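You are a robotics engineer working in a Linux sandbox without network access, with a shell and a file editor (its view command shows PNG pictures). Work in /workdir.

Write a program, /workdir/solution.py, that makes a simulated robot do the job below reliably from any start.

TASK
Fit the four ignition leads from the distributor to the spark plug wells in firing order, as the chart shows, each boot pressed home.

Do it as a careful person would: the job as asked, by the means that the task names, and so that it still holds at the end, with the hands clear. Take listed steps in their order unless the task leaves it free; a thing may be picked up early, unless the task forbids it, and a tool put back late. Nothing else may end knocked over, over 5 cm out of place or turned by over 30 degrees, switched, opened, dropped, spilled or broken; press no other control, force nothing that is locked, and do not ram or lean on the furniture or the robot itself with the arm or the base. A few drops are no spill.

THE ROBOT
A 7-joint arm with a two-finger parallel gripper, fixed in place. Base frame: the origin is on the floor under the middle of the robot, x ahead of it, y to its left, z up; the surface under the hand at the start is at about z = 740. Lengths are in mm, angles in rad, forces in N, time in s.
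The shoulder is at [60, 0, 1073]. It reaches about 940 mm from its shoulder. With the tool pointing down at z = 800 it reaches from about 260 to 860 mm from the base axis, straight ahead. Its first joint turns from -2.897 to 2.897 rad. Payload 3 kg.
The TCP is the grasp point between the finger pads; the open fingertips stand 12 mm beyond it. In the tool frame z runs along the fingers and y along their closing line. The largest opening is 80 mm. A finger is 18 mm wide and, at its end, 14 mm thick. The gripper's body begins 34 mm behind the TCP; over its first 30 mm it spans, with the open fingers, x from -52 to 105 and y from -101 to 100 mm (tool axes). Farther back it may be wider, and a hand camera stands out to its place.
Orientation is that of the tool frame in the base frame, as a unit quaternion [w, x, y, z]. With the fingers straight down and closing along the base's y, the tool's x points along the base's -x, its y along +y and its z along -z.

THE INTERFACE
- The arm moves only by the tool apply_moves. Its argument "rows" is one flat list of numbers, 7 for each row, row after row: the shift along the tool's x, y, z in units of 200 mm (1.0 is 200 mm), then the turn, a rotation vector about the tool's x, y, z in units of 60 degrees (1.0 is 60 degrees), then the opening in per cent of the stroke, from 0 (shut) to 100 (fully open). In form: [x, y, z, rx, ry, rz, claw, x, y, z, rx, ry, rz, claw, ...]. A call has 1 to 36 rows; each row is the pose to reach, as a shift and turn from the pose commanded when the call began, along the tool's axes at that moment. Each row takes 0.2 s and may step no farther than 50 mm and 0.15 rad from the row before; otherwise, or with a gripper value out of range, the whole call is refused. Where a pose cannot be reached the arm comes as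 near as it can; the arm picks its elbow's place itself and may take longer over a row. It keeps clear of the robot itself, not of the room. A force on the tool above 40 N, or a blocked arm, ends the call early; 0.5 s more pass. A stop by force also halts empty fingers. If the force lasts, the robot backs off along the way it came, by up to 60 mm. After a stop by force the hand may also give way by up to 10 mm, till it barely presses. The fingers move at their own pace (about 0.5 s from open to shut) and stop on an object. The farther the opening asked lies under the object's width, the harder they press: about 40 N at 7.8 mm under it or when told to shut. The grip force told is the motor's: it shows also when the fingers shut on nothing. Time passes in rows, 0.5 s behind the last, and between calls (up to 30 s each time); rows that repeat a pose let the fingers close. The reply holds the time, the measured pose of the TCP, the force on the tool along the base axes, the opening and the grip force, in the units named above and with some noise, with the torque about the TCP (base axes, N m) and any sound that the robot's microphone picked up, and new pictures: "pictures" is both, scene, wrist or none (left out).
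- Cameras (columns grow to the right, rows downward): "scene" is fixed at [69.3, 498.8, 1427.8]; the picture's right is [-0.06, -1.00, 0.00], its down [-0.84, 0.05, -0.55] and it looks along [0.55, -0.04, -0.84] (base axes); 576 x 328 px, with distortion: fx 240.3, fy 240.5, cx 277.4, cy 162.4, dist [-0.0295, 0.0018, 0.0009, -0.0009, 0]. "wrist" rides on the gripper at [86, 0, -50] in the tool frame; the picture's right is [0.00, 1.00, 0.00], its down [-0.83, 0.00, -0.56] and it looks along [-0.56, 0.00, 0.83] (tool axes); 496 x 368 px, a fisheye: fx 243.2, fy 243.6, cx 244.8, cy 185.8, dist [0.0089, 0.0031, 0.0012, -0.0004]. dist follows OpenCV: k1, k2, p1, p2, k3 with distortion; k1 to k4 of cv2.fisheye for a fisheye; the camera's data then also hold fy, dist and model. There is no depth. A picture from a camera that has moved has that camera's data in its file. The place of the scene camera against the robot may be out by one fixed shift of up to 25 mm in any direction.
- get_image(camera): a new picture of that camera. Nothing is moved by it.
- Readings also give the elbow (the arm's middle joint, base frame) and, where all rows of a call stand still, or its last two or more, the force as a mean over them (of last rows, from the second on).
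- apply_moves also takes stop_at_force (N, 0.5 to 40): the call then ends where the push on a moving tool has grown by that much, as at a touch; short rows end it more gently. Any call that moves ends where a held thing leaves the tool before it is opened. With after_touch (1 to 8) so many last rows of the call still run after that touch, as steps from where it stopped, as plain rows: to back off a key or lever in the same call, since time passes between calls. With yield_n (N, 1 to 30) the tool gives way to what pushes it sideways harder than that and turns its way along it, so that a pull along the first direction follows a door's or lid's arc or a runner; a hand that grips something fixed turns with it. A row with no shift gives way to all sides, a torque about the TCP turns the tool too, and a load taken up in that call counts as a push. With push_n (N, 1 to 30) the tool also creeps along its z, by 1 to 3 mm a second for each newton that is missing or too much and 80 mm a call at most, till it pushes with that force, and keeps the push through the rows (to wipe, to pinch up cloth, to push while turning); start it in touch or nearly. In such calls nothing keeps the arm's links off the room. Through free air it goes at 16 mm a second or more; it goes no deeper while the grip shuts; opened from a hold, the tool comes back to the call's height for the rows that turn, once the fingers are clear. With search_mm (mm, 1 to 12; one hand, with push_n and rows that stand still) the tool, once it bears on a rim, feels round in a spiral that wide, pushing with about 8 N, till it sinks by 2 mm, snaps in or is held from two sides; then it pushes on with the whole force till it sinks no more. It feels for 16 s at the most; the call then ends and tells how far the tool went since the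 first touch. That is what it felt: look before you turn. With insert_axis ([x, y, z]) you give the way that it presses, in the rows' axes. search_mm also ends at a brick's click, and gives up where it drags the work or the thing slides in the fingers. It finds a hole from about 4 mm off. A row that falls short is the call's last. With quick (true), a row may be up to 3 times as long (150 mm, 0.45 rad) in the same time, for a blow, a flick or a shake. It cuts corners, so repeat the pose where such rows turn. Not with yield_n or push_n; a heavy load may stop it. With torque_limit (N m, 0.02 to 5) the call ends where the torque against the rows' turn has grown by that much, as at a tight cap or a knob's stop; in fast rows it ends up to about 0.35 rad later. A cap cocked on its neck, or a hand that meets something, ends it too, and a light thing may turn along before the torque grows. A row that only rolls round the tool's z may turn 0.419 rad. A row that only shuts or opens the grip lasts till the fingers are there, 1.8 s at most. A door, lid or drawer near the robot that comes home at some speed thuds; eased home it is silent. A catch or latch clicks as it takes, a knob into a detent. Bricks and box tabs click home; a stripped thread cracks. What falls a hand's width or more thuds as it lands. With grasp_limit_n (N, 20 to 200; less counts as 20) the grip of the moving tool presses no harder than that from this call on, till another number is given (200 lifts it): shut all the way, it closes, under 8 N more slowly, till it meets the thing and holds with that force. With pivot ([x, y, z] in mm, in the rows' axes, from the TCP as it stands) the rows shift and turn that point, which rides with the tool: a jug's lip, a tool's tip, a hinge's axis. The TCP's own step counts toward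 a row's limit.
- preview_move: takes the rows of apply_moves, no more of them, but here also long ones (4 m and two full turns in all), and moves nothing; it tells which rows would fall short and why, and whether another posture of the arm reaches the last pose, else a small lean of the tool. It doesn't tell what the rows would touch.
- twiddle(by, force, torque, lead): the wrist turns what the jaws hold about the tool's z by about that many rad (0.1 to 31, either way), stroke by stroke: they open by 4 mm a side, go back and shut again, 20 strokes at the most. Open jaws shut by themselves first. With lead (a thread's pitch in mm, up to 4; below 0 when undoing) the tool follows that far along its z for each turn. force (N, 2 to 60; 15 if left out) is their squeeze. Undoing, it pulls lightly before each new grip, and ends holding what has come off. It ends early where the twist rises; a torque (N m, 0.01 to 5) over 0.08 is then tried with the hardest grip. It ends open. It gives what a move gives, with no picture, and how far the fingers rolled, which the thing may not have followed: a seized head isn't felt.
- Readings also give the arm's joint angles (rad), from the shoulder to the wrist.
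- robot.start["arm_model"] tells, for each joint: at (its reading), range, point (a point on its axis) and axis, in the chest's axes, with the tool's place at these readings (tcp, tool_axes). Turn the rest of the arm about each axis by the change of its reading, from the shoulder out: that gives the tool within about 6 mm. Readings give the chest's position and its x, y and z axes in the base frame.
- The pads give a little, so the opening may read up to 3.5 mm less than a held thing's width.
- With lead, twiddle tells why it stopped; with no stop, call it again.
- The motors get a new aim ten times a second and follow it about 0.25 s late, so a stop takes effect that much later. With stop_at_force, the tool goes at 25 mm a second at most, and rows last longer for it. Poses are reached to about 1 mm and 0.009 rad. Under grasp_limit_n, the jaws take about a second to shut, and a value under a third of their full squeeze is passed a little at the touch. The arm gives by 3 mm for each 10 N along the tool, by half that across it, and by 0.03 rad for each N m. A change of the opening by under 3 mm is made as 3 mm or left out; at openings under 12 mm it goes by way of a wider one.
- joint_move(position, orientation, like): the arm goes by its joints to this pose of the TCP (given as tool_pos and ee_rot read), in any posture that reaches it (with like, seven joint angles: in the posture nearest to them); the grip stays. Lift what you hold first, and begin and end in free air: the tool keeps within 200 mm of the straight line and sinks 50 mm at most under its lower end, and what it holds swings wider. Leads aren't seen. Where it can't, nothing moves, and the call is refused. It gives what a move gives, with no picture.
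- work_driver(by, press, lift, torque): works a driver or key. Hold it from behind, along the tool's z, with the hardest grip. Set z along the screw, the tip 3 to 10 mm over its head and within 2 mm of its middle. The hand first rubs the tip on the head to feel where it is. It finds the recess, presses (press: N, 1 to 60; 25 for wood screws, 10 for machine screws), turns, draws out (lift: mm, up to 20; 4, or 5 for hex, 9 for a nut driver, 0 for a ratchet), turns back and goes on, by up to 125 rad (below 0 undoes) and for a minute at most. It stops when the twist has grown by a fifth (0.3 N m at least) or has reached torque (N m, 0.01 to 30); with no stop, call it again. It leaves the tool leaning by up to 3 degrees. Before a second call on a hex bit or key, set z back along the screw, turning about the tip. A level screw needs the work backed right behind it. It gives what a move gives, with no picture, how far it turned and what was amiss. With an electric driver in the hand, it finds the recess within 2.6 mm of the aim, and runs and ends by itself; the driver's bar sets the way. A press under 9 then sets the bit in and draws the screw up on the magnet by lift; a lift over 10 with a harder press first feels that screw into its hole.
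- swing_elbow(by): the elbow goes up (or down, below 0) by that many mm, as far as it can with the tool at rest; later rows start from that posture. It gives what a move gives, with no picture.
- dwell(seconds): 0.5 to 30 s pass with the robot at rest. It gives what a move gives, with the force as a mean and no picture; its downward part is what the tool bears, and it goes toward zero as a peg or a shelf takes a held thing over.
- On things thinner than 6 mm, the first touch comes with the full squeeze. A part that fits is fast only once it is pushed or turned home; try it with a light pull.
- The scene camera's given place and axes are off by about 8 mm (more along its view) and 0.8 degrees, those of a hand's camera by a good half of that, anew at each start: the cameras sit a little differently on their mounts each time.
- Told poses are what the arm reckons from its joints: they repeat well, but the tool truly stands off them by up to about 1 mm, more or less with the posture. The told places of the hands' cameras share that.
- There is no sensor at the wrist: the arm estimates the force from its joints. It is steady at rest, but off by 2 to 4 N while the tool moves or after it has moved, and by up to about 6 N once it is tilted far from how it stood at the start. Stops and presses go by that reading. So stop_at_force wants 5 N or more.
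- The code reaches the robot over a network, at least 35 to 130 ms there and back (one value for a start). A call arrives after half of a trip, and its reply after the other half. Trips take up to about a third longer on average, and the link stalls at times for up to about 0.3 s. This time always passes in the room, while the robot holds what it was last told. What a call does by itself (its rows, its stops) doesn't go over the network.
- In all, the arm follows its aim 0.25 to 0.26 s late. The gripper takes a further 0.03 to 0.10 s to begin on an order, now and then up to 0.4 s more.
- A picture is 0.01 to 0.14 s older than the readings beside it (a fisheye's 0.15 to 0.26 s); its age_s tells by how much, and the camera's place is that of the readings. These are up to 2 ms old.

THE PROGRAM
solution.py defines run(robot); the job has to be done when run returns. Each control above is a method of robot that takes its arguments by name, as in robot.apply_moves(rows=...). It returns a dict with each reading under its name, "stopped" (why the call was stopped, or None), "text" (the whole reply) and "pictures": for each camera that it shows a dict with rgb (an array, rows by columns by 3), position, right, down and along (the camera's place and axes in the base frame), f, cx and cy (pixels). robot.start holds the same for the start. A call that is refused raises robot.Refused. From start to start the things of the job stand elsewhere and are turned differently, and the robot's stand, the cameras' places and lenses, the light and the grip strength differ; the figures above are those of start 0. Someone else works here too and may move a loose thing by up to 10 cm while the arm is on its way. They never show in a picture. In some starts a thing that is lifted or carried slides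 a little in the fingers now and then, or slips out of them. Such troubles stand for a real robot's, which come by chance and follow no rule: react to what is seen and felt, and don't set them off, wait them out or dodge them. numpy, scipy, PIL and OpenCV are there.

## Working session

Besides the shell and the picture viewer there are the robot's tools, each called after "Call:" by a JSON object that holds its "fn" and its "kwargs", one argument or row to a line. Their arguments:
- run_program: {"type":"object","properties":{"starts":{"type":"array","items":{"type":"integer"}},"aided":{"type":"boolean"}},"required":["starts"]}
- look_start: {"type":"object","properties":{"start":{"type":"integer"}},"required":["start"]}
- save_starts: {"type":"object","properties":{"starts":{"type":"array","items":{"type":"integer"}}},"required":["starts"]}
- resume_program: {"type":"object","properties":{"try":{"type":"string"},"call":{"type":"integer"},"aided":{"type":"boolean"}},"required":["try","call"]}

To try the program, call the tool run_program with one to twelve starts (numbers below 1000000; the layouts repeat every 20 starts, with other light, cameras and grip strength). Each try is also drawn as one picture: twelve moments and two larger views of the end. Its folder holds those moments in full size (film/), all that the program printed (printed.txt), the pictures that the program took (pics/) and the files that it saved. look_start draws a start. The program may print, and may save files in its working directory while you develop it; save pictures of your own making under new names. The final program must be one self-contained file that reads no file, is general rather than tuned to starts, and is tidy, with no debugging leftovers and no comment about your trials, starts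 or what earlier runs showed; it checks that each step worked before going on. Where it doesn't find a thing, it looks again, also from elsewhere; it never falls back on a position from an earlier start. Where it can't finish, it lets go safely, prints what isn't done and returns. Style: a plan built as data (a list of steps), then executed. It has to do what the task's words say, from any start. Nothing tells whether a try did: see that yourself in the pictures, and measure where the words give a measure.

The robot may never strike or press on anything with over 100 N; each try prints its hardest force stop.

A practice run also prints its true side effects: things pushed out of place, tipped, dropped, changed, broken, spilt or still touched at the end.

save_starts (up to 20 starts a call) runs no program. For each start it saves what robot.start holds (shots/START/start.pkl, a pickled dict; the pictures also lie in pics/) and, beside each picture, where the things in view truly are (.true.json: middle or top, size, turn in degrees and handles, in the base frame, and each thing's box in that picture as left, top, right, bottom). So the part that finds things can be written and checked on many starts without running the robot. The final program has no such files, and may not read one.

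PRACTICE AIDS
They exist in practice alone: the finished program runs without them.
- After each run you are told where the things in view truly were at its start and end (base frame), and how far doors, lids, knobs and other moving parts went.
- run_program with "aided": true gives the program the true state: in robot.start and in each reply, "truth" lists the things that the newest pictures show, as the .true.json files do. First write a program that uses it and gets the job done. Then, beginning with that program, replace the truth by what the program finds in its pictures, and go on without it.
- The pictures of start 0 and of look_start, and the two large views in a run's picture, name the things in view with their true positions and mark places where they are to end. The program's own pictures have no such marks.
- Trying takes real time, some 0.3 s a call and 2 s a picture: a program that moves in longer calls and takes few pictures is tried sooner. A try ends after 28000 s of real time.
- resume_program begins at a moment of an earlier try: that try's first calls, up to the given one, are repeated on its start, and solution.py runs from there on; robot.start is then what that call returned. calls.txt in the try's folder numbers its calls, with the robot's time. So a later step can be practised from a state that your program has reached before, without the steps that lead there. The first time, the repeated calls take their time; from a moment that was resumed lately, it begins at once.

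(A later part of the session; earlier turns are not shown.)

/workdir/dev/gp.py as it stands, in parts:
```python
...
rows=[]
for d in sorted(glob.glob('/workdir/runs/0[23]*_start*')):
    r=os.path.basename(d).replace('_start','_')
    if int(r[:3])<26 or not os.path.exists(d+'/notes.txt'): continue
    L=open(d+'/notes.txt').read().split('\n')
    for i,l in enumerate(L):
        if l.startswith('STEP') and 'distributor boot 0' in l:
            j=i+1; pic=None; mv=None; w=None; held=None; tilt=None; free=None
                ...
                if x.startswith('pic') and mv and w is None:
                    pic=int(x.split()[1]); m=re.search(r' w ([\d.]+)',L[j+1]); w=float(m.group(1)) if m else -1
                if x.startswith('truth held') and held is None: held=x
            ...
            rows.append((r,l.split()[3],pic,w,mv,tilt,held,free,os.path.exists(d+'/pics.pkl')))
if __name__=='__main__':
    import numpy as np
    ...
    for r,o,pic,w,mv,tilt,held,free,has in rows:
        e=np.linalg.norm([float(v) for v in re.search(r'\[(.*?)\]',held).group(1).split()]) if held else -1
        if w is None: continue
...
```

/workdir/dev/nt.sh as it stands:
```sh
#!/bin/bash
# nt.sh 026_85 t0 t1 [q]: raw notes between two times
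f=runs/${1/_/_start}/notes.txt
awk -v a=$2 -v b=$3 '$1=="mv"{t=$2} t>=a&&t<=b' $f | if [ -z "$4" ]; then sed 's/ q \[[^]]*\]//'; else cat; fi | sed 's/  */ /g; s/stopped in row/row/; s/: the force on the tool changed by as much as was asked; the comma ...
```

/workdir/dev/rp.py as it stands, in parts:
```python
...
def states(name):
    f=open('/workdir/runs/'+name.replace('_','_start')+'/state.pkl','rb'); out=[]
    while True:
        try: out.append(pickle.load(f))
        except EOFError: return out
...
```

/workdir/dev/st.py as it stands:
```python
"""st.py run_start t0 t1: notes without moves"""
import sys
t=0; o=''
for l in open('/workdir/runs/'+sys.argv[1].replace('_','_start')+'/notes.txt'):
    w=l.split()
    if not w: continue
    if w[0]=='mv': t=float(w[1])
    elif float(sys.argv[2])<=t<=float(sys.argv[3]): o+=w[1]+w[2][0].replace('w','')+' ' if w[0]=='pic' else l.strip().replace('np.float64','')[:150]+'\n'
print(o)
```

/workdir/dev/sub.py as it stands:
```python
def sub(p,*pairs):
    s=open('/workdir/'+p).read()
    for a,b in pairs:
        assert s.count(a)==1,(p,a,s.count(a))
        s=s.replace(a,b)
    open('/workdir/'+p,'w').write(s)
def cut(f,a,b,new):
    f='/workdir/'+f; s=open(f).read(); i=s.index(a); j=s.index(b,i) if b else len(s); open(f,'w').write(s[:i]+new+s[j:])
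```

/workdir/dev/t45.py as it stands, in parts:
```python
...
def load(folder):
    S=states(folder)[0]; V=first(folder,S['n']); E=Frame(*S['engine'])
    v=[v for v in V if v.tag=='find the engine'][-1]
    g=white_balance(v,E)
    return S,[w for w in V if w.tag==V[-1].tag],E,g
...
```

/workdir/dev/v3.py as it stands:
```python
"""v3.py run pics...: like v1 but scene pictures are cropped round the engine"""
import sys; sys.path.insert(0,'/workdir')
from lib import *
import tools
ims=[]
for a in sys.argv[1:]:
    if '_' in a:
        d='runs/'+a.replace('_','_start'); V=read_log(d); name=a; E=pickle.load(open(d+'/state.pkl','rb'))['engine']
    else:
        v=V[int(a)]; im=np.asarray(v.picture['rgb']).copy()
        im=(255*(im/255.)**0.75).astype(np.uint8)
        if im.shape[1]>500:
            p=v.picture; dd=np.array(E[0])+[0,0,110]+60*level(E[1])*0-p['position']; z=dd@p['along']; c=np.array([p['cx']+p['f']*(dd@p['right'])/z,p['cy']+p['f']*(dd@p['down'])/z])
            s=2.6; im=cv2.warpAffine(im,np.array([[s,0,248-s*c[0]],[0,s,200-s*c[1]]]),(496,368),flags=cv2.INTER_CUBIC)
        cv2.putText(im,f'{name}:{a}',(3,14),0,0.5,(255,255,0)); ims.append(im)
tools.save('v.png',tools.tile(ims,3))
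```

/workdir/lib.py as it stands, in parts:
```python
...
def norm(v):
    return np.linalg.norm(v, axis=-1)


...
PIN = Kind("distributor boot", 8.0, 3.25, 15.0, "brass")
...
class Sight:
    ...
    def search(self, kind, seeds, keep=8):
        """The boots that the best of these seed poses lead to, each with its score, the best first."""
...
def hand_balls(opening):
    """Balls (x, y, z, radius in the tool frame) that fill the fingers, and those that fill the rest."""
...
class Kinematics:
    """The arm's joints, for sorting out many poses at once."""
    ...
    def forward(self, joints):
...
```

View /workdir/tmp/v.png

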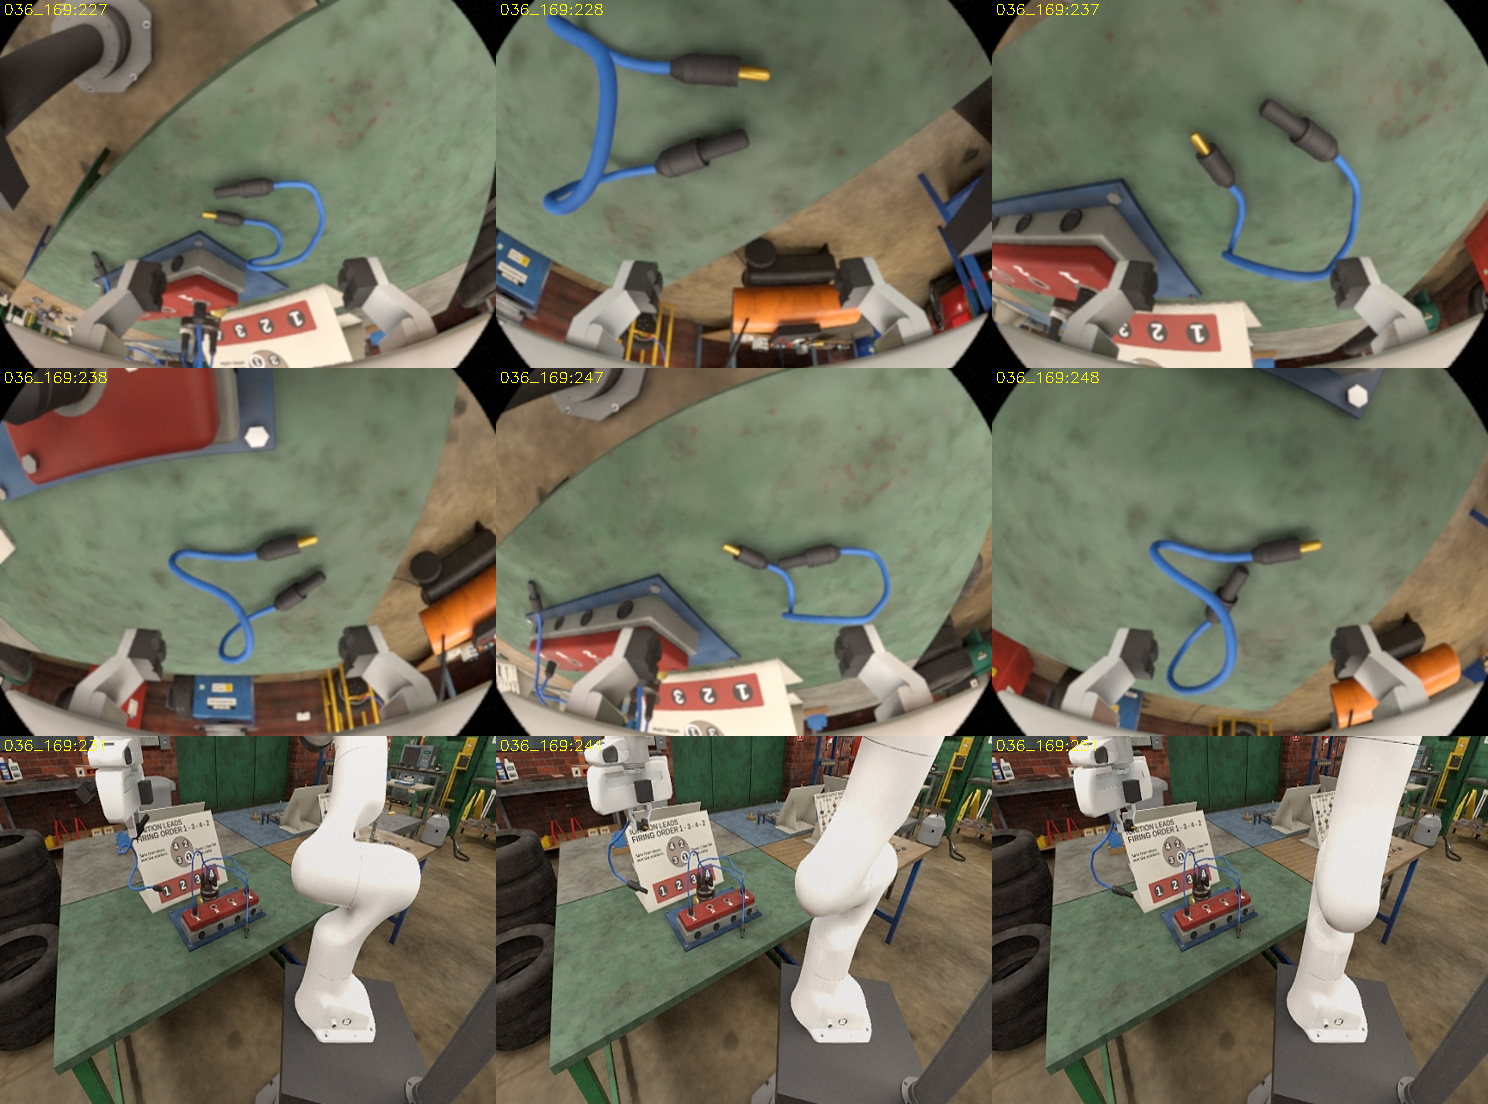

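```bash
cd /workdir && dev/nt.sh 036_173 150 235 | cut -c1-170 | tail -42; python dev/v3.py 036_173 22 23 24 25 26 28
```

```text
 mv 161.20 [ 523. 289.8 1312.7] err [-0.01 0.12 0.04] F [ 0.8 -0.5 -0.7] w 27.50 
 mv 163.20 [ 560. 228.4 1304.6] err [ 0.33 -0.2 -0.24] F [ 0.8 -0.4 1. ] w 27.50 
 mv 165.70 [ 586.2 163.6 1301.3] err [ 0.07 -0.21 0.13] F [0.5 0.7 0.8] w 27.50 
 mv 167.20 [ 622.4 174.9 1114.3] err [ 0.2 0.31 -0.42] F [ 1.5 -0.2 0.7] w 27.50 
 mv 168.10 [ 622.4 174.9 1103. ] err [-0. 0.01 -0.02] F [-0.3 0.2 1.7] w 27.50 
 mv 169.50 [ 622.4 174.9 1103. ] err [0. 0. 0.] F [-0.3 0.2 1.6] w 79.90 
 pic 21 wrist
 mv 173.30 [ 452.6 270.8 1041.8] err [-0.31 0.09 0.45] F [2.1 0.1 0.3] w 79.90 
 pic 22 wrist
 mv 176.70 [ 460.5 170. 1089.3] err [ 0.26 -0.09 -0.22] F [-0.6 -0.6 -0.3] w 79.90 
 pic 23 wrist
 mv 179.90 [ 452. 49.8 1041.8] err [-0.23 0.01 0.05] F [ 0.7 -1.1 0.3] w 79.90 
 pic 24 wrist
 mv 184.00 [ 463.5 251.9 1114.3] err [-0. 0.43 0.08] F [ 0.1 -0.2 0.1] w 79.90 
 mv 185.20 [463.5 251.9 998.3] err [-0.4 0.03 0.08] F [ 1.3 -0.8 0.3] w 79.90 
 pic 25 wrist
 mv 189.50 [ 520.2 199.3 1114.3] err [ 0.2 -0.13 0.28] F [ 1.8 0.4 -0.5] w 79.90 
 mv 190.90 [520.2 199.3 974. ] err [ 0.2 0.37 -0.51] F [ 1.3 -1.2 1.6] w 79.90 
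 pic 26 wrist
 found distributor boot [-85.5 23.9 14. ] [ 0.1 -0.12 -0.99] 0.93
 free [np.float64(0.73)] [-84. 24. 0.] True
 truth free est-true [ 0.65 0.31 -0.9 ] tilt 7.51 7 yaw -49.00
 options 475 1.00 494 0.00
 NB costs 1.83 inf
 mv 200.70 [520.4 199.7 973.5] err [ 0. -0.2 0. ] F [ 1.2 -1.2 1.6] w 35.50 
 move cost 1.83 alpha 50 [13.3 0. 13.7] [-88, 28, 34] h-152 t[-3, -57] -> [19, 100, 45] h-150 t[0, -50]
 mv 202.10 [ 521. 199.6 1114.3] err [0.14 0.53 0.08] F [ 0.5 -0.4 0.6] w 35.50 
 mv 205.30 [ 560.1 264.1 1114.3] err [ 0.35 -0.16 -0.22] F [ 0.8 -0.5 -0.1] w 35.50 
 mv 210.60 [560.1 264.1 882.9] err [-0.05 0.54 0.67] F [1.6 0.3 2.4] w 35.50 
 mv 212.80 [560.1 264.1 850.4] err [ 0.15 -0.06 -0.83] F [ 0.9 -0.6 2.5] w 35.50 
 mv 214.00 [560.2 264. 849.6] err [ 0. -0.1 0. ] F [ 0.8 -0.6 2.5] w 28.40 
 mv 216.20 [533.2 248.2 843.3] err [-0.08 0.37 0.32] F [2. 0.3 2.3] w 28.60 
 pic 27 wrist
 mv 217.70 [533.1 248.6 843.6] err [ 2.2 -0.9 4.5] F [ 4.4 -1.9 11.1] w 14.80 
 mv 228.00 [604.9 141.3 877.7] err [-2.01 0.24 -2. ] F [-0.5 0.1 10.2] w 14.80 
 pic 28 scene
 pic 29 wrist
 truth held est-true [6.29 5.07 0.31] tilt 0.27 6 yaw -65.00
 mv 230.40 [605.8 141.8 865.6] err [ 0.1 0.8 10.1] F [1.2 0.9 2.3] w 14.80 row 8 touch 
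 try [-0.68 -0.9 1.09]
 mv 233.00 [605. 141.3 866.9] err [-0.68 -0.7 8.48] F [1.4 1.1 2.2] w 14.80 row 9 touch 
 try [2.51 0.46 0.86]
```

View /workdir/tmp/v.png

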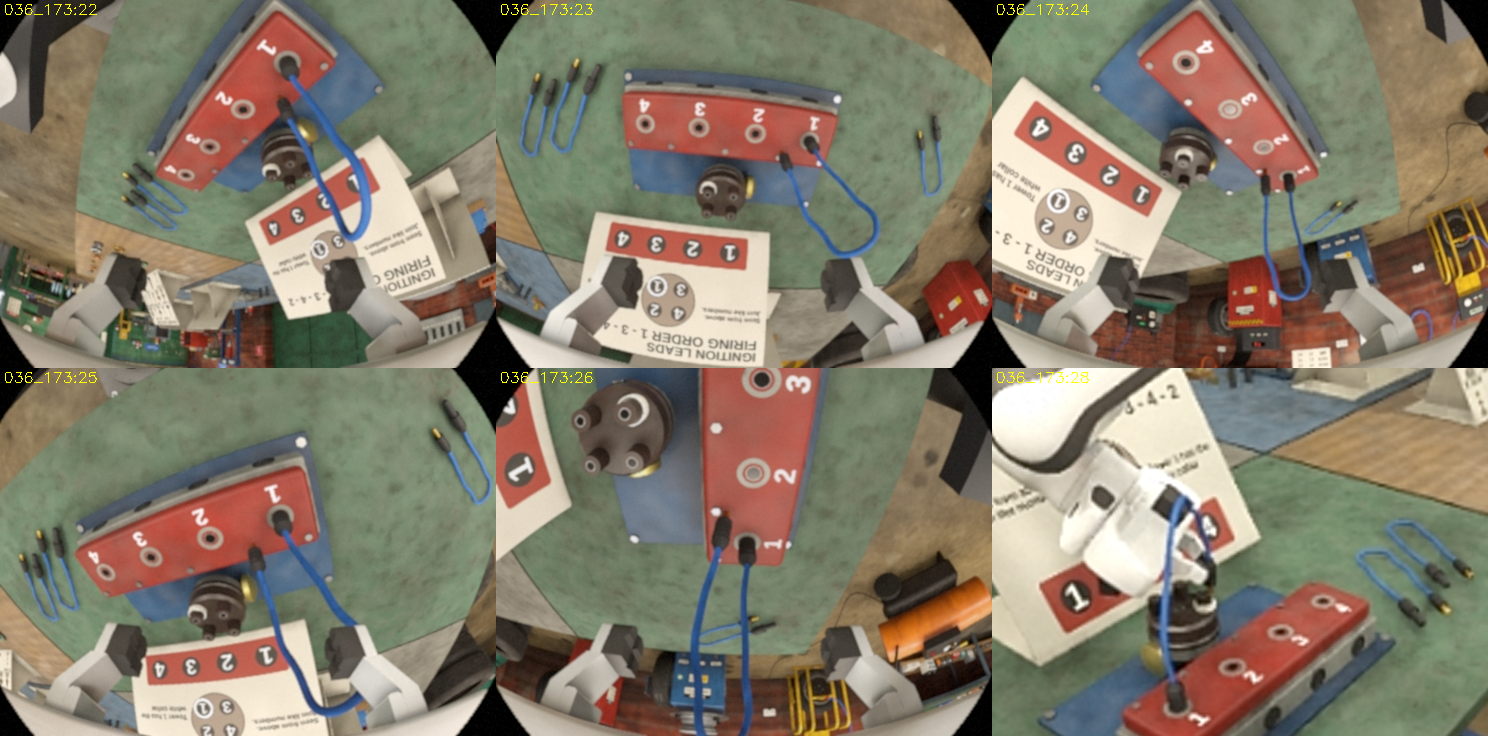

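```bash
cd /workdir && cat src/h2_scout.py; cat dev/hooks.py
```

```text
# ---------------------------------------------------------------- looking

# Each sight is a target and the place to see it from, in the engine frame.
TABLE_SIGHTS = (((-380, 30, -60), (-380, -90, 220)), ((-330, 30, -60), (-170, -40, 230)), ((0, -20, 0), (0, -130, 330)),
                ((330, 30, -60), (170, -40, 230)), ((380, 30, -60), (380, -90, 220)))
ENGINE_SIGHTS = (((20, 40, 70), (190, -110, 250)), ((0, 50, 70), (0, -130, 330)),
                 ((-20, 40, 70), (-190, -110, 250)), ((0, 70, 70), (0, 70, 380)))
# These are given as the hand's heading and tilt in degrees, and the camera's distance.
MEASURING_SIGHTS = ((-70, -10, 220), (-90, 20, 230), (0, -40, 190), (60, 0, 210), (90, 20, 230), (130, -25, 200))
HOME_WITHIN = 3.0  # a boot that seems to stand farther out of its seat is not home


class Scout:
    """Takes the wrist camera round and keeps what is known of the room up to date."""

    def __init__(self, hand):
        self.hand, self.arm, self.room, self.planner = hand, hand.arm, hand.room, hand.planner
        self.engine_views = []
        self.pops = 0  # how many had been heard when the seated boots were last looked at

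    def look(self, target, eye, axes=None):
        """A view of a target from near this eye point, in a list; none if there is no such place."""
        for pose, joints in self.planner.viewpoints(target, eye + 25 * self.hand.variation(3), axes):
            self.hand.reach(pose, joints)
            if self.arm.opening < 80:
                self.arm.set_jaws(80)
            return [self.arm.photo()]
        return []

    def look_round(self, sights):
        sights = self.room.engine.world(sights)
        backward = norm(sights[-1, 1] - self.arm.pose[0]) < norm(sights[0, 1] - self.arm.pose[0])
        return [view for sight in sights[::-1 if backward else 1] for view in self.look(*sight)]

    def look_closely(self, target, spread=1.1):
        toward = azimuth_of(self.arm.kinematics.shoulder - target)
        eyes = target + 130 * level(toward + np.array([-spread, spread])) + 150 * UP
        return [view for eye in eyes for view in self.look(target, eye)]

    def engine_guesses(self):
        """Places where the engine may stand: in both cameras' pictures, then as the hand's camera goes round."""
        arm, kinematics = self.arm, self.arm.kinematics
        guesses = [spot_engine(arm.photo(camera)) for camera in ("wrist", "scene")]
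        yield from sorted(guesses, key=lambda guess: -guess[1])
        for bearing in span(-90, 90, 45) * DEG + 0.2 * self.hand.variation(1):
            place = at_height(kinematics.shoulder + 420 * level(bearing), TABLE_Z + HIGH + 30)
            arm.travel(self.planner.through(arm.pose, (place, lean(bearing, -0.2))))
            yield spot_engine(arm.photo())

    def find_engine(self):
        for guess, score in self.engine_guesses():
            if score > 0.3:
                self.room.place(guess)
                for view in self.look_round([((0, 40, 0), (0, -20, 350))]):
                    engine, score = spot_engine(view)
                    note("engine", score)  # DEV
                    if score > 0.65:
                        self.arm.gains = white_balance(view, engine)
                        return self.room.place(engine)
        raise Trouble("the engine is not in sight")

    def measure_engine(self):
        room, views = self.room, []
        target = room.engine.world([0, 40, 10])
        for heading, tilt, distance in MEASURING_SIGHTS:
            axes = lean(room.engine.azimuth + heading * DEG, tilt * DEG)
            views += self.look(target, target - distance * axes @ CAMERA_SIGHT, axes)
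        views += self.look_round([((0, 140, 0), (0, -30, 300))])
        self.arm.mount, engine, room.sockets = calibrate(views, room.engine)
        room.place(engine, spot_chart(views, engine))
        self.engine_views = views

    def read_wiring(self):
        room, chart = self.room, self.room.chart
        views = self.engine_views
        views += self.look(chart.world([0, 30, 60]), chart.world([0, -230, 270]), lean(chart.azimuth, 15 * DEG))
        wells, towers = room.sockets[:4], room.sockets[4:]
        first = collared_tower(views, towers)
        for number, cylinder in enumerate(read_chart(views, chart)):
            room.seats[number, PLUG] = Boot(PLUG, wells[cylinder - 1], -UP)
            room.seats[number, PIN] = Boot(PIN, towers[(first + number) % 4], -UP)

    def sight_of_free_boots(self, views, known):
        return Sight([view.without([boot.corners() for boot in known]) for view in views], self.room.engine)

    def places_on_engine(self):
        places = self.room.engine.world(lattice(span(-300, 300, 6), span(-180, 240, 6), span(-62, 82, 6)))
        return places[self.room.engine_distance(places) > 4]

    def survey_table(self):
        """Find the loose leads: on the table or, if one is missing there, on the engine. Gives the views."""
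        room = self.room
        fitted = [boot for lead in room.fitted.values() for boot in lead.boots.values()]
        views = self.look_round(TABLE_SIGHTS)
        room.map_table(Sight(views, room.engine))
        places = room.engine.world(lattice(span(-680, 680, 5), span(-330, 330, 5), [-60]))
        places = places[room.engine_distance(places) > 0]
        room.loose = self.sight_of_free_boots(views, fitted).leads_among(places)
        if len(room.leads) < 4:
            views += self.look_round(ENGINE_SIGHTS)
            places = np.concatenate([places, self.places_on_engine()])
            room.loose = self.sight_of_free_boots(views, fitted).leads_among(places)
        note("  loose", ["".join(kind.name[0] for kind in lead.boots) + str(lead.side) for lead in room.loose]); note_state(self, "loose")  # DEV
        if not room.loose:
            raise Trouble("no loose lead is in sight")
        return views

    def study(self, lead, target, views):
        """Look closely at a place on a loose lead, and bring the lead's shape up to date."""
        sight = Sight(views + self.look_closely(target), self.room.engine)
        for kind, boot in lead.boots.items():
            boot, score = sight.search(kind, boot.row[None])[0]
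            if score < 0.4:
                raise Trouble("the lead is no longer where it was")
            lead.boots[kind] = sight.laid_flat(sight.refine(boot))
            if kind is PLUG: note_truth("study", lead.boots[kind])  # DEV
        sight.traced(lead)

    def watch_leads(self):
        """Look over the engine: see how deep each boot sits in its seat, and find those that are in none."""
        room = self.room
        views = self.look_round(ENGINE_SIGHTS)
        for number, lead in room.fitted.items():
            views += [view for kind, boot in lead.boots.items() if not room.is_home(number, kind)
                      for view in self.look_closely(boot.tail)]
        sight = Sight(views, room.engine)
        entered = {number: self.in_seat(sight, number, PLUG) + self.in_seat(sight, number, PIN)
                   for number in room.fitted}
        self.pops = self.arm.heard["pop"]
        for number, boots in entered.items():
            lead = room.fitted[number]
            if len(boots) == 1:
                boots = boots + self.free_end(views, sum(entered.values(), []), lead, boots[0])
            if boots:
                lead.boots = {boot.kind: boot for boot in boots}
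                sight.traced(lead)
            else:
                room.loose.append(room.fitted.pop(number))
        note_state(self, "watch")  # DEV

    def in_seat(self, sight, number, kind):
        """A boot that was put into its seat, in a list, as it shows now; none if it isn't there.

        One that has snapped is home until a pop is heard. Else it must not stand out, and must have been pressed hard.
        """
        room, lead, seat = self.room, self.room.fitted[number], self.room.seats[number, kind]
        if room.is_home(number, kind) and self.arm.heard["pop"] == self.pops and sight.presence(seat) > 0.5:
            return [seat]
        if room.is_entered(number, kind):
            firm = room.is_home(number, kind) or lead.presses[kind] > 1
            for rise in (sight.standout(seat, room.boot_distance(but=lead.boots[kind])), 0):
                if sight.presence(seat.raised(rise)) > 1:
                    return [seat if firm and rise < HOME_WITHIN else seat.raised(max(rise, HOME_WITHIN))]
        return []

    def free_end(self, views, seated, lead, anchor):
        """The boot at the other end of the cable from this seated one, in a list; none if it doesn't show clearly."""
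        room, kind = self.room, other_kind(anchor.kind)
        known = ball_distance([boot.balls() for other in room.loose for boot in other.boots.values()])
        places = self.places_on_engine()
        places = places[known(places) > 0]
        watched = lead.boots.get(kind, anchor).tail
        for reach, enough in ((130, 0.4), (CABLE_LENGTH, 0.3), (CABLE_LENGTH, LEAST_SUPPORT)):
            sight, whole = self.sight_of_free_boots(views, seated), Sight(views, room.engine)
            found = [whole.traced(Lead({anchor.kind: anchor, kind: boot}))
                     for boot in sight.boots_among(places[norm(places - anchor.tail) < reach], [kind])]
            best = max(found, key=lambda one: one.support + sight.clearness(one.boots[kind]) / 2, default=None)
            boot = best.boots[kind] if best and best.support > LEAST_SUPPORT else None
            note("  free", [round(one.support, 2) for one in found], *([room.engine.local(boot.tip).round(), sight.is_clear(boot)] if boot else []))  # DEV
            if boot and (sight.is_clear(boot) or best.support > enough) and norm(boot.tail - watched) < 60:
                note_truth("free", boot)  # DEV
                return [boot]
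            lead.line = best.line if boot else whole.trace(anchor)
            watched = lead.line[-1]
            views += self.look_closely(watched, self.hand.random.uniform(0.5, 2))
        return []
import pickle, time
LOG=[]; TAG=['']
def fmt(x):
    if isinstance(x,np.ndarray): return np.array2string(x,precision=2 if np.abs(x).max(initial=0)<10 else 1,suppress_small=True,max_line_width=250)
    if isinstance(x,(float,np.floating)): return f'{x:.2f}'
    return str(x)
OFFLINE=__name__=='lib'
def note(*a):
    s=' '.join(fmt(x) for x in a)
    if OFFLINE: print(s)
    else: open('notes.txt','a').write(s+'\n')
def note_move(arm,path):
    r=arm.reading
    note('   mv',r['t'],path[-1][0],'err',arm.pose[0]-path[-1][0],'F',arm.force.round(1),'w',arm.width,'q',np.array(r['joint angles']),(r['stopped'] or '')[:90],'HEARD '+str(r.get('heard')) if 'heard' in r['text'] else '')
def note_picture(arm,camera,picture,reply):
    d=dict(picture); d['rgb']=cv2.imencode('.png',np.asarray(d['rgb']))[1]
    note('   pic',len(LOG),camera,TAG[0])
    LOG.append(reply.get('truth'))
    pickle.dump(dict(picture=d,camera=camera,pose=arm.pose,width=arm.width,mount=arm.mount.copy(),truth=reply.get('truth'),tag=TAG[0],t=arm.reading['t']),open('pics.pkl','ab'))
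def read_log(folder):
    f=open(folder+'/pics.pkl','rb'); out=[]
    while True:
        try: d=pickle.load(f)
        except EOFError: return out
        d['picture']['rgb']=cv2.imdecode(d['picture']['rgb'],1)
        v=View(d['picture'],d['pose'],hand_outline(d['pose'],d['width'])).remount(np.append(d['mount'],0)[:7]) if d['camera']=='wrist' else View(d['picture'])
        v.tag=d['tag']; v.t=d['t']; v.truth=d.get('truth'); out.append(v)

def note_truth(tag,boot):
    T=[t for x in LOG[-1:] if x for t in x if ('spark' if boot.kind is PLUG else 'distributor') in t['name']]
    c=boot.at(-3 if boot.kind is PLUG else -9.5)
    if T:
        t=min(T,key=lambda t:norm(c-t['centre'])); note('  truth',tag,'est-true',c-t['centre'],'tilt',np.arccos(-boot.axis[2])/DEG,t.get('tilt'),'yaw',t.get('yaw'))
def note_state(job,tag):
    pickle.dump(dict(tag=tag,n=len(LOG),engine=(job.room.engine.origin,job.room.engine.azimuth),chart=(job.room.chart.origin,job.room.chart.azimuth),mount=job.arm.mount,
        leads=[({k.name:(b.shoulder,b.axis) for k,b in l.boots.items()},l.line) for l in job.room.leads]),open('state.pkl','ab'))
def describe(job,p):
    x=job.arm.kinematics.polar(p[0][None],p[1][None])[0]
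    return f"{job.room.engine.local(p[0]).round().astype(int).tolist()} h{wrap(x[0]+x[3]-job.room.engine.azimuth)/DEG:.0f} t{(x[4:6]/DEG).round().astype(int).tolist()}"
def note_plan(job,move):
    note("  move cost",move.cost,"alpha",round(np.arctan2(move.held.axis[0],move.held.axis[2])/DEG),move.held.shoulder,describe(job,move.path[0]),'->',describe(job,move.path[-1]),'q',move.joints)
def note_hang(arm):
    T=[t for x in LOG[-1:] if x for t in x if 'distributor' in t['name']]
    if T:
        t=min(T,key=lambda t:norm(arm.pose[0]-t['centre'])); y=unit(arm.pose[1][:,1]*[1,1,0])
        note('  hang ahead/left/up',(t['centre']-arm.pose[0])@np.array([np.cross(y,UP),y,UP]).T,'tilt',t.get('tilt'))
def dev_bias(planner,held,sweep): return 0
def dev_carry(job,move): note("  landing",job.room.engine.local(move.landing))
```

```bash
cd /workdir && cat > dev/fa.py <<'E'
"""fa.py: distance from forearm / wrist links to the own loop at first PIN grasps, against the held error"""
import sys,re,glob,os; sys.path.insert(0,'/workdir')
from lib import *
K=Kinematics(pickle.load(open('/workdir/shots/0/start.pkl','rb')))
def states(d):
    f=open(d+'/state.pkl','rb'); out=[]
    while True:
        try: out.append(pickle.load(f))
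        except EOFError: return out
def vec(s): return np.array([float(v) for v in s.split()])
def seg(P,a,b):
    t=np.clip((P-a)@(b-a)/((b-a)@(b-a)),0,1); d=norm(P-a-t[:,None]*(b-a)); return d.min(),t[d.argmin()]
rows=[]
for d in sorted(glob.glob('/workdir/runs/0[23]*_start*')):
    r=os.path.basename(d).replace('_start','_')
    if int(r[:3]) not in (24,28,29,30,36) : continue
    L=open(d+'/notes.txt').read().split('\n'); S=states(d)
    for i,l in enumerate(L):
        if l.startswith('STEP') and 'distributor boot 0' in l:
            j=i+1; pic=mv=w=held=last=None
            while j<len(L) and not L[j].startswith('STEP'):
                x=L[j].strip()
                if x.startswith('move') and w is None: mv=x
                if x.startswith('pic') and mv and w is None:
                    pic=int(x.split()[1]); m=re.search(r' w ([\d.]+)',L[j+1]); w=float(m.group(1)) if m else -1; last=L[j-1]
                if x.startswith('truth held') and held is None: held=x
                j+=1
            if w is None or not re.search(r'-> \[-?\d+, (9\d|1\d\d), 4\d\]',mv): continue
            br=re.findall(r'\[(.*?)\]',last); tcp=vec(br[0])+vec(br[1]); q=vec(br[3])
            p,ax,pts,hs=K.forward(q[None]); pts=pts[0]+tcp-p[0]
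            s=[s for s in S if s['n']<=pic][-1]
            own=min(s['leads'],key=lambda l:min([norm(b[0]-tcp) for k,b in l[0].items() if 'dist' in k]+[999]))
            e=norm(vec(re.search(r'\[(.*?)\]',held).group(1))) if held else -1
            line=own[1]
            hb=np.concatenate(hand_balls(28)[1:]); g=(norm((tcp+hb[:,:3]@ax[0].T)[:,None]-line[None])-hb[:,3:]).min(1)
            rows.append((seg(line,pts[3],pts[5]),seg(line,pts[5],pts[6])[0],g.min(),hb[g.argmin(),:3],r,l.split()[3],w,e,re.search(r'alpha -?\d+',mv).group(0),re.search(r'h-?\d+ t\[.*?\]',mv).group(0),(line-pts[5])@np.array([hs[0,4],hs[0,5],np.cross(hs[0,4],hs[0,5])]).T))
if __name__=='__main__':
    print(np.round(K.points-K.points[0]),len(rows))
    for (f,t),wr,g,gb,r,o,w,e,a,h,_ in sorted(rows,key=lambda r:r[0][0]):
        bad=e>4 or e<0
        if f<95 or bad: print(f'{f:4.0f} t{t:.2f} {wr:4.0f} g{g:3.0f}',gb.astype(int),r,o,w,'err%.0f'%e,a,h,'***'*bad)
E
python dev/fa.py
```

```text
Traceback (most recent call last):
  File "/workdir/dev/fa.py", line 29, in <module>
    br=re.findall(r'\[(.*?)\]',last); tcp=vec(br[0])+vec(br[1]); q=vec(br[3])
                                              ~~^^^
IndexError: list index out of range
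```

```bash
cd /workdir && python - <<'E'
import sys
sys.path.insert(0,'/workdir/dev')
from sub import *
sub('dev/fa.py',("            br=re.findall","            if ' mv ' not in last: continue\n            br=re.findall"))
E
python dev/fa.py
```

```text
[[   0.    0.    0.]
 [   0.    0.    0.]
 [-184.  -49.  252.]
 [-122.  -30.  302.]
 [ 253.   78.  252.]
 [ 253.   78.  252.]
 [ 338.  102.  145.]] 227Traceback (most recent call last):
  File "/workdir/dev/fa.py", line 42, in <module>
    if f<95 or bad: print(f'{f:4.0f} t{t:.2f} {wr:4.0f} g{g:3.0f}',gb.astype(int),r,o,w,'err%.0f'%e,a,h,'***'*bad)
                                                                                                        ~~~~~^~~~
TypeError: can't multiply sequence by non-int of type 'numpy.bool'
```

```bash
cd /workdir && sed -i "s/'\*\*\*'\*bad/'***'*bool(bad)/" dev/fa.py && python dev/fa.py
```

```text
[[   0.    0.    0.]
 [   0.    0.    0.]
 [-184.  -49.  252.]
 [-122.  -30.  302.]
 [ 253.   78.  252.]
 [ 253.   78.  252.]
 [ 338.  102.  145.]] 227
  73 t0.78   76 g  7 [-10 -46 -45] 029_135 first 13.7 err14 alpha 50 h-151 t[-2, -54] ***
  74 t0.80   78 g  8 [-44  10 -58] 024_77 third 14.8 err1 alpha 50 h-143 t[-1, -50] 
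  77 t0.73   88 g 19 [-44  10 -58] 029_134 third 15.1 err2 alpha 50 h141 t[-2, -57] 
  77 t0.76   78 g 10 [-44 -10 -58] 024_73 third 14.8 err0 alpha 50 h-152 t[-4, -56] 
  78 t0.77   73 g  5 [-44  10 -58] 030_153 first 0.0 err-1 alpha 50 h-159 t[-3, -60] ***
  81 t0.77   74 g  6 [-44 -10 -58] 036_173 first 14.8 err8 alpha 50 h-152 t[-3, -57] ***
  83 t0.82   75 g  7 [-44  10 -58] 030_142 first 15.0 err1 alpha 50 h-160 t[-5, -51] 
  84 t0.83   79 g  6 [-10 -46 -45] 024_60 third 14.8 err1 alpha 50 h-143 t[-3, -50] 
  84 t0.82   80 g  9 [-10 -46 -45] 024_68 third 14.8 err1 alpha 50 h-144 t[-4, -50] 
  84 t0.88   78 g  8 [-44 -10 -58] 029_127 third 15.0 err-1 alpha 40 h151 t[23, -47] ***
  85 t0.79   75 g  6 [-44  10 -58] 029_137 first 0.0 err-1 alpha 50 h-168 t[-7, -56] ***
  86 t0.95   73 g  5 [-10  46 -45] 029_135 third 15.2 err1 alpha 50 h138 t[8, -38] 
  87 t0.75   83 g 15 [-44  10 -58] 029_137 third 14.9 err1 alpha 50 h133 t[-4, -59] 
  87 t0.76   83 g 15 [-44 -10 -58] 036_174 third 15.0 err2 alpha 50 h134 t[-2, -56] 
  88 t0.94   75 g  9 [-44  10 -58] 024_67 second 14.7 err1 alpha 40 h150 t[1, -38] 
  90 t0.78   83 g 15 [-44 -10 -58] 030_142 third 15.0 err1 alpha 50 h141 t[-2, -53] 
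  90 t0.87   78 g  9 [-44  10 -58] 024_68 second 14.8 err2 alpha 40 h164 t[-2, -41] 
  90 t0.99   72 g  6 [-44 -10 -58] 030_153 third 14.6 err-1 alpha 40 h174 t[6, -28] ***
  90 t0.91   62 g -0 [-44 -10 -58] 030_144 second 14.4 err5 alpha 40 h150 t[0, -40] ***
  91 t0.87   83 g 12 [-10  46 -45] 024_77 second 14.8 err1 alpha 50 h144 t[4, -43] 
  92 t0.76   82 g 13 [-44 -10 -58] 028_114 second 14.8 err1 alpha 50 h151 t[1, -49] 
  93 t0.91   81 g  8 [-10  46 -45] 029_139 third 14.8 err2 alpha 50 h142 t[0, -44] 
  93 t0.77   80 g  9 [-44 -10 -58] 024_66 first 15.1 err0 alpha 50 h-144 t[-2, -44] 
  94 t0.75   81 g 11 [-44 -10 -58] 024_77 first 15.1 err3 alpha 50 h-140 t[5, -46] 
  95 t0.84   84 g 16 [-44  10 -58] 028_117 second 14.8 err1 alpha 50 h150 t[1, -44] 
  95 t0.94   78 g  8 [-44 -10 -58] 029_121 third 15.0 err1 alpha 40 h150 t[-2, -35] 
  95 t0.93   85 g 11 [-10  46 -45] 036_179 third 14.9 err1 alpha 50 h138 t[8, -44] 
 100 t0.88   89 g 14 [-10  46 -45] 028_107 second 0.0 err-1 alpha 50 h143 t[3, -45] ***
 112 t1.00   81 g 11 [-44 -10 -58] 036_167 fourth 15.0 err5 alpha 50 h21 t[-3, -48] ***
 116 t0.98   67 g  1 [-44 -10 -58] 029_139 second 14.6 err4 alpha 40 h139 t[-10, -48] ***
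 119 t1.00   51 g  0 [-44 -10 -82] 036_161 second 14.1 err7 alpha 30 h134 t[-5, -31] ***
 120 t1.00   53 g 10 [ 44   0 -96] 029_120 first 0.0 err-1 alpha -40 h141 t[3, 46] ***
 139 t0.98   74 g  6 [-44 -10 -58] 024_78 first 15.0 err6 alpha 50 h124 t[-8, -48] ***
 144 t1.00   87 g 14 [ 98   0 -67] 036_160 first 0.0 err-1 alpha -60 h151 t[14, 62] ***
 150 t1.00   67 g  2 [-44  10 -58] 030_152 third -1 err-1 alpha 40 h-44 t[3, -30] ***
 152 t1.00   75 g  7 [-44  10 -58] 028_119 third 13.4 err8 alpha 40 h37 t[0, -22] ***
 163 t1.00   83 g 14 [-44  10 -58] 029_121 fourth 20.2 err-1 alpha 50 h63 t[-10, -36] ***
 165 t1.00  100 g 27 [-10  46 -45] 029_124 fourth -1 err-1 alpha 50 h3 t[7, -46] ***
 167 t1.00   74 g -1 [-10  69 -45] 029_127 first 13.3 err9 alpha 40 h112 t[-34, -15] ***
 170 t1.00   74 g  8 [-44 -10 -58] 036_173 fourth 14.6 err-1 alpha 40 h5 t[-8, -27] ***
 171 t1.00   76 g  7 [-44 -10 -58] 036_166 second 15.0 err11 alpha 50 h124 t[-8, -47] ***
 173 t0.95   71 g  5 [-10  46 -45] 028_107 first 0.0 err-1 alpha 40 h147 t[-4, -58] ***
 175 t1.00  100 g 14 [ 98   0 -67] 024_69 fourth 13.4 err6 alpha -60 h162 t[-10, 74] ***
 188 t1.00   98 g 17 [ 98   0 -67] 036_179 fourth 14.9 err11 alpha -75 h150 t[-13, 73] ***
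 190 t1.00   72 g  6 [-44 -10 -58] 036_169 fourth 4.9 err-1 alpha 40 h5 t[18, -42] ***
 196 t1.00   83 g 15 [-44 -10 -58] 028_109 third 15.0 err5 alpha 50 h-7 t[1, -41] ***
```

```bash
cd /workdir && cat > dev/fb.py <<'E'
from fa import *
from collections import defaultdict
def tab(name,key):
    T=defaultdict(lambda:[0,0,0])
    for r in rows:
        k=key(r); T[k][0]+=1; T[k][1]+=r[7]>4; T[k][2]+=r[7]<0
    print(name,{k:tuple(map(int,v)) for k,v in sorted(T.items())})
tab('alpha',lambda r:int(r[8].split()[1]))
tab('gap',lambda r:int(min(r[2]//3*3,18)))
tab('fore',lambda r:int(min(r[0][0]//10*10,130)))
tab('wrist',lambda r:int(min(r[1]//5*5,100)))
tab('ord',lambda r:(r[4][:3]>'028',r[5]))
tab('a/wrist',lambda r:(int(r[8].split()[1]),bool(r[1]<77)))
E
cd dev && python fb.py
```

```text
alpha {-75: (6, 1, 0), -60: (5, 1, 1), -40: (3, 0, 1), 30: (1, 1, 0), 40: (51, 4, 6), 50: (154, 6, 5), 60: (7, 0, 0)}
gap {-6: (1, 0, 0), -3: (2, 2, 0), 0: (10, 2, 1), 3: (14, 0, 3), 6: (55, 5, 4), 9: (52, 1, 1), 12: (47, 2, 3), 15: (22, 1, 0), 18: (24, 0, 1)}
fore {70: (5, 1, 1), 80: (13, 1, 3), 90: (33, 1, 1), 100: (15, 0, 0), 110: (6, 3, 0), 120: (5, 0, 1), 130: (150, 7, 7)}
wrist {50: (2, 1, 1), 60: (4, 1, 0), 65: (5, 1, 1), 70: (23, 4, 6), 75: (68, 2, 1), 80: (78, 2, 1), 85: (31, 0, 2), 90: (5, 0, 0), 95: (10, 2, 1), 100: (1, 0, 0)}
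ord {(False, 'first'): (21, 1, 1), (False, 'fourth'): (22, 1, 0), (False, 'second'): (24, 0, 1), (False, 'third'): (24, 2, 0), (True, 'first'): (35, 3, 4), (True, 'fourth'): (32, 2, 4), (True, 'second'): (36, 4, 0), (True, 'third'): (33, 0, 3)}
a/wrist {(-75, False): (6, 1, 0), (-60, False): (5, 1, 1), (-40, False): (1, 0, 0), (-40, True): (2, 0, 1), (30, True): (1, 1, 0), (40, False): (14, 0, 1), (40, True): (37, 4, 5), (50, False): (132, 2, 3), (50, True): (22, 4, 2), (60, False): (6, 0, 0), (60, True): (1, 0, 0)}
```

```bash
cd /workdir && for r in 024 028 029 030 036; do st=$(ls runs | grep "^${r}_start" | sed 's/.*start//'); python dev/s.py $r $st | awk -v r=$r '/^==/{s=$2} /\/R/{line=$0; i=index(line,"D@"); line=substr(line,i-1); gsub(/ (refu|prev)/,"",line); gsub(/@[0-9]+/,"",line); gsub(/!boot is not home yet/,"",line); gsub(/arm was stopped: stopped in row [0-9]+: /,"",line); gsub(/fingers did not close on/,"miss",line); gsub(/distributor boot alone/,"boot",line); gsub(/something is in fingers. way/,"way",line); gsub(/ f\([-0-9,]*\)/,"",line); gsub(/ f /," ",line); gsub(/[1-4]D\.[0-9]+ /,"",line); print r"_"s, substr(line,1,560)}'; done
```

```text
028_107 2D c24a50 !miss boot | c41a40 !force on tool | c67a60 !miss boot | freeerr10 Tinf/R2 c8a40 c4a50  | freeerr14 T105/R18 c20a40  | c31a50 d4 p-0 SNAG SNAG 
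028_109 1D T279/R4 c4a50  | c8a50 d1 p0 
028_114 1D T159/R4 c4a50  | c10a40 d4 p0 
029_121 4D freeerr4 c70a50 !miss boot SNAG | T115/R6 c7a50 c6a50  | T120/R4 c7a50  | c80a50 helderr5 d5 p7 p6 p4 p-4 p-2  | c25a60 p-5 p-5  | f Tinf/Rinf c4a40 POP c18a40  | c10a40 c63a40 d4 p-0  | T131/Rinf c132a60 !way | T188/Rinf c188a50 d4 p-0 | check  | stand 
029_124 4D c44a50 !way | c87a50 !way | T130/R5 c6a50  | T150/R15 c18a60  | T140/R4 c6a60  | T118/Rinf c128a60 d7 p0 | check  | stand 
029_127 1D freeerr7 c25a40 helderr9 d1 !lead slipped out of fingers | Tinf/R7 c7a50  | c26a40 helderr6 d10 p7 p-0 
029_127 3D c39a40 !force on too | c85a30 !force on tool | T114/R13 c17a-75 !force on tool | c59a40 !way SNAG | c42a50 d8 p-0 
029_127 4D T99/R28 c28a50 THUD  | c20a50 d1 p0 | check  | stand 
030_146 3D Tinf/R21 c21a50 SNAG THUD  | Tinf/R22 c26a60  | f T122/R29 c29a50  | T358/Rinf c3a60 POP c16a60  | c42a-125 c7a-125 c39a-90 !way | c50a-90 c10a-90 c4a40 c21a40 d4 p-0  | c11a50 d1 p-0 
030_146 4D Tinf/R12 c12a50 THUD  | c30a50 d4 p0 | check  | stand 
030_151 3D T108/R18 c18a-75  | T130/R29 c37a-75 !held thing left t | c69a50 !miss boot | Tinf/R27 c28a50  | c51a40 d4 p-0 
030_152 3D c43a40 !way | T99/R4 c4a50  | T128/R24 c30a40  | freeerr6 T113/R4 c4a50  | T120/Rinf c120a-75 d7 p-0 
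030_153 2D c15a50 d6 p2 p1 p-4  | Tinf/R29 c30a-50 SNAG SNAG SNAG SNAG SNAG SNAG  | Tinf/R6 c7a40 SNAG SNAG SNAG SNAG  | T168/R4 c8a40  | T138/Rinf c139a40 helderr3 d10 p2 p-1 SNAG 
030_153 3D c40a40 !force on too | c76a40 !way SNAG | T112/R26 c26a40 !force on too | T108/R4 c4a50 SNAG  | freeerr41 T200/R12 c14a50 !miss cable alone | T298/Rinf c4a50 POP c10a50  | c12a-70 c38a-70 helderr3 d9 p-0  | c42a40 !force on too | c82a50 !force on too | T138/R18 c18a40  | T158/R6 c9a50  | THUD T100/R16 c21a-60  | freeerr9 c28a50 d1 p0 
030_153 4D freeerr28 T98/R17 c17a40 c17a50  | Tinf/R26 c27a-60 SNAG  | T107/R34 c37a40  | c34a40 d4 p-1 | check  c10a40 p0 p-1 p0 p-2 p-1  | check .1 c37a-75 p3 p1 p4 p1 p3  | check .2 | stand 
036_160 1D c41a-60 !miss boot | T125/R6 c6a50  | T111/R29 c30a50  | T136/R43 c48a-75  | T139/Rinf c139a30 F57 F40 !force on tool | T127/Rinf c131a-50 helderr4 d4 p9 p7 p-1 
036_169 4D c19a40 !miss boot | T120/R44 c44a-60 !held thing left t | T128/R50 c55a50 !force on too SNAG SNAG | T139/R79 c84a50 !force on too F42 F44 F45 SNAG SNAG F47 SNAG SNAG SNAG F48 F46 SNAG F44 F46 SNAG F48 SNAG F44 SNAG POP SNAG THUD | THUD c8a40 p-2 p0 p2 p0 p-2  | c27a-75 p2 p0 p3 p2 p1  | T175/Rinf c175a50 !way | !arm found no way | T276/Rinf c73a-75 POP c13a-75  | c82a-125 c9a-125 c66a-90 c3a-90 c54a-90 c9a-90 !no lead comes to lie well | c54a-90 c7a-90 c54a-90 c3a-90 c57a-110 c2a-110 !no lead comes to lie well | c63a-125 c6a-125 c54a-90 c6a-90 !lead i
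036_171 3D T124/R16 c16a50  | T120/R6 c13a40  | T112/R26 c30a60  | T233/Rinf c1a50 POP c20a50  | c49a-90 c17a-90 c42a55 THUD c19a55 c12a-80 c65a-80 d1 p1  | T142/R19 c19a50  | T258/R37 c44a50 SNAG SNAG SNAG SNAG  | f T195/R21 c22a40 !miss cable alone | T254/Rinf c7a60 POP c26a60  | c39a-90 c9a-90 c10a45 c36a45 d2 p-0  | c79a50 helderr3 d14 p-0 
036_171 4D T256/R81 c81a60 !way | T284/R119 c119a60  | Tinf/R12 c15a50  | c25a50 d1 p1 | check  | stand 
036_174 1D T252/R3 c3a50  | c8a40 d2 p1 
```

```bash
cd /workdir && python dev/st.py 036_160 60 420 | cut -c1-170 | grep -v found | head -40; python dev/s.py 030 140 147 | cut -c1-200 | grep "1P"; dev/nt.sh 036_160 830 868 | cut -c1-150 | tail -12
```

```text
10 collar [116.5  35.1  31.1  31.3]
read (0, 2, 3, 1) [0.94 0.97 0.97 0.98] [0.94 0.78 0.97 0.79]
STEP seat the first lead's plug boot 0 62.60
pairs [(61, (0.19)), (45, (0.67)), (45, (0.5)), (152, (0.1)), (137, (0.02)), (48, (0.53)), (47, (0.66)), (223, (-0.01))]
loose ['pd-1', 'pd-1', 'pd-1', 'pd-1']
choices [(4, 0), (40, -89), (4, 0), (4, 0)]
refused [ 2.74  0.77 -2.31  2.41  0.56  1.35  0.67]
refused [ 2.74  0.77 -2.31  2.41  0.56  1.35  0.67]
16 17 truth study est-true [-0.29 -1.06 -0.68] tilt 90.00 89 yaw -38.00
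move cost 40.23 alpha 90 [19.   0.   7.3] [157, -106, -53] h7 t[0, 0] -> [157, -106, 305] h7 t[0, 0] q [-1.09  0.78  1.33  2.68 -1.33  0.77  0.48]
18 ready 0.62
19 20s hang ahead/left/up [  68.2  -31.8 -151.1] tilt 47
move cost 8.63 alpha 90 [18.7  0.   6.9] [240, -132, 490] h-29 t[0, 0] -> [309, -9, -53] h-29 t[0, 0] q [ 0.27 -0.51  0.    1.99 -0.    1.66  0.  ]
pairs [(46, (0.58)), (160, (0.02)), (85, (0.07)), (47, (0.63)), (46, (0.55)), (151, (0.09)), (176, (-0.03)), (52, (0.47))]
loose ['pd-1', 'pd-1', 'pd-1', 'pd-1']
choices [(4, 0), (4, 0), (4, 0), (4, -3)]
26 27 truth study est-true [-0.25  0.17 -2.68] tilt 90.00 95 yaw -42.00
move cost 3.65 alpha 40 [ 6.6  0.  19.2] [312, 1, -53] h-8 t[0, 50] -> [312, 1, 305] h-8 t[0, 0] q [ 0.39  0.93 -0.02  1.35 -0.2   1.71 -0.21]
28 ready 0.83
29 move cost 23.54 alpha 40 [ 6.7  0.  19.3] [-57, -99, 490] h30 t[0, 0] -> [-119, -6, 19] h30 t[0, -40] q [ 0.99 -0.51  0.06  1.99  0.03  1.66 -0.26]
landing [-76.  20.   0.]
30 truth held est-true [ 0.28  1.83 -0.53] tilt 0.31 6 yaw -85.00
try [ 0.04 -0.52 -0.45]
try [-1.02  0.03 -0.45]
try [ 3.62  9.81 -0.04]
try [ 2.09 -0.02 -0.69]
try [ 5.47 -0.09 -2.1 ]
try [ 4.66  0.41 -9.01]
wall True [ 0.01  0.41 -0.  ] [-3.1  -1.44 -1.08]
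wall True [ 0.06 -0.85 -0.06] [-2.3  -0.41 -0.18]
press [-0.54 -1.3   6.6 ] 0 [ 0.6  0.5 -3.6]
press [-0.43 -0.77 -1.89] 1 [-1.9 -6.5 19.2]
preview would fall short: row 9, 10, 11, 12, 13 (row 9: joint 5, 6 at its end (1 is at the shoulder); short by 14.0 mm and 0.07 rad; another posture o
STEP seat the first lead's distributor boot 0 315.80
31 32 33 34 35 36 free []
free [(0.14), (0.73)] [-146.  -76.  -69.] False
truth free est-true [0.53 0.04 0.62] tilt 11.66 12 yaw -133.00
options 69 11.00 399 0.00
NB costs 40.57 inf
move cost 40.57 alpha -60 [-15.5   0.   11.2] [-141, -82, -36] h151 t[14, 62] -> [22, 97, 46] h-120 t[0, 60] q [ 2.09 -0.61 -0.67  2.41 -0.38  1.25 -1
1P@32 c40a110 c9a110 c4a40 c3a40 d1 p2 p-2 | 1D@265 f c6a50 d6 p-0 
1P@32 c39a90 c9a90 c5a45 c6a45 d4 p-0 | 1D@273 f c43a40 d6 p0 
 mv 841.70 [ 163.9 386.8 1114.8] err [ 0.54 -0.68 0.68] F [0.6 1. 0. ] w 36.40 
 mv 844.60 [163.9 386.8 817.6] err [ 0.04 -0.58 -0.54] F [0.4 0.3 1.9] w 36.40 
 mv 845.80 [163.9 386.2 817.1] err [ 0. -0.1 0.7] F [0.5 0.6 1.8] w 29.00 
 mv 849.50 [184.9 410.4 766.7] err [-0.93 -0.78 1.94] F [-4.7 -5. 8.3] w 29.70 
 pic 90 wrist
 mv 850.50 [184. 409.6 768.6] err [-3.9 -3.6 2.3] F [-5.6 -9.3 9.7] w 9.10 row 1: the force on the tool passed its limit at 57 N (the readings are fro
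 mv 851.40 [434.4 412.3 878.4] err [-252.6 -8.9 -109.5] F [-1.1 1.8 2. ] w 0.00 row 1: the force on the tool passed its limit at 40 N (the readings ar
 TROUBLE the arm was stopped: row 1: the force on the tool passed its limit at 40 N (the readings are from after the stop); the commanded pose is now 
 pic 91 wrist
 pic 92 scene
 mv 852.90 [181.8 403.4 768.9] err [-0.3 0. -0.2] F [-0.5 1.7 2.1] w 23.80 
 mv 865.00 [ 170.4 391.3 1114.8] err [ -0.2 0.6 -62.8] F [ 0. 1. -0.4] w 24.10 
```

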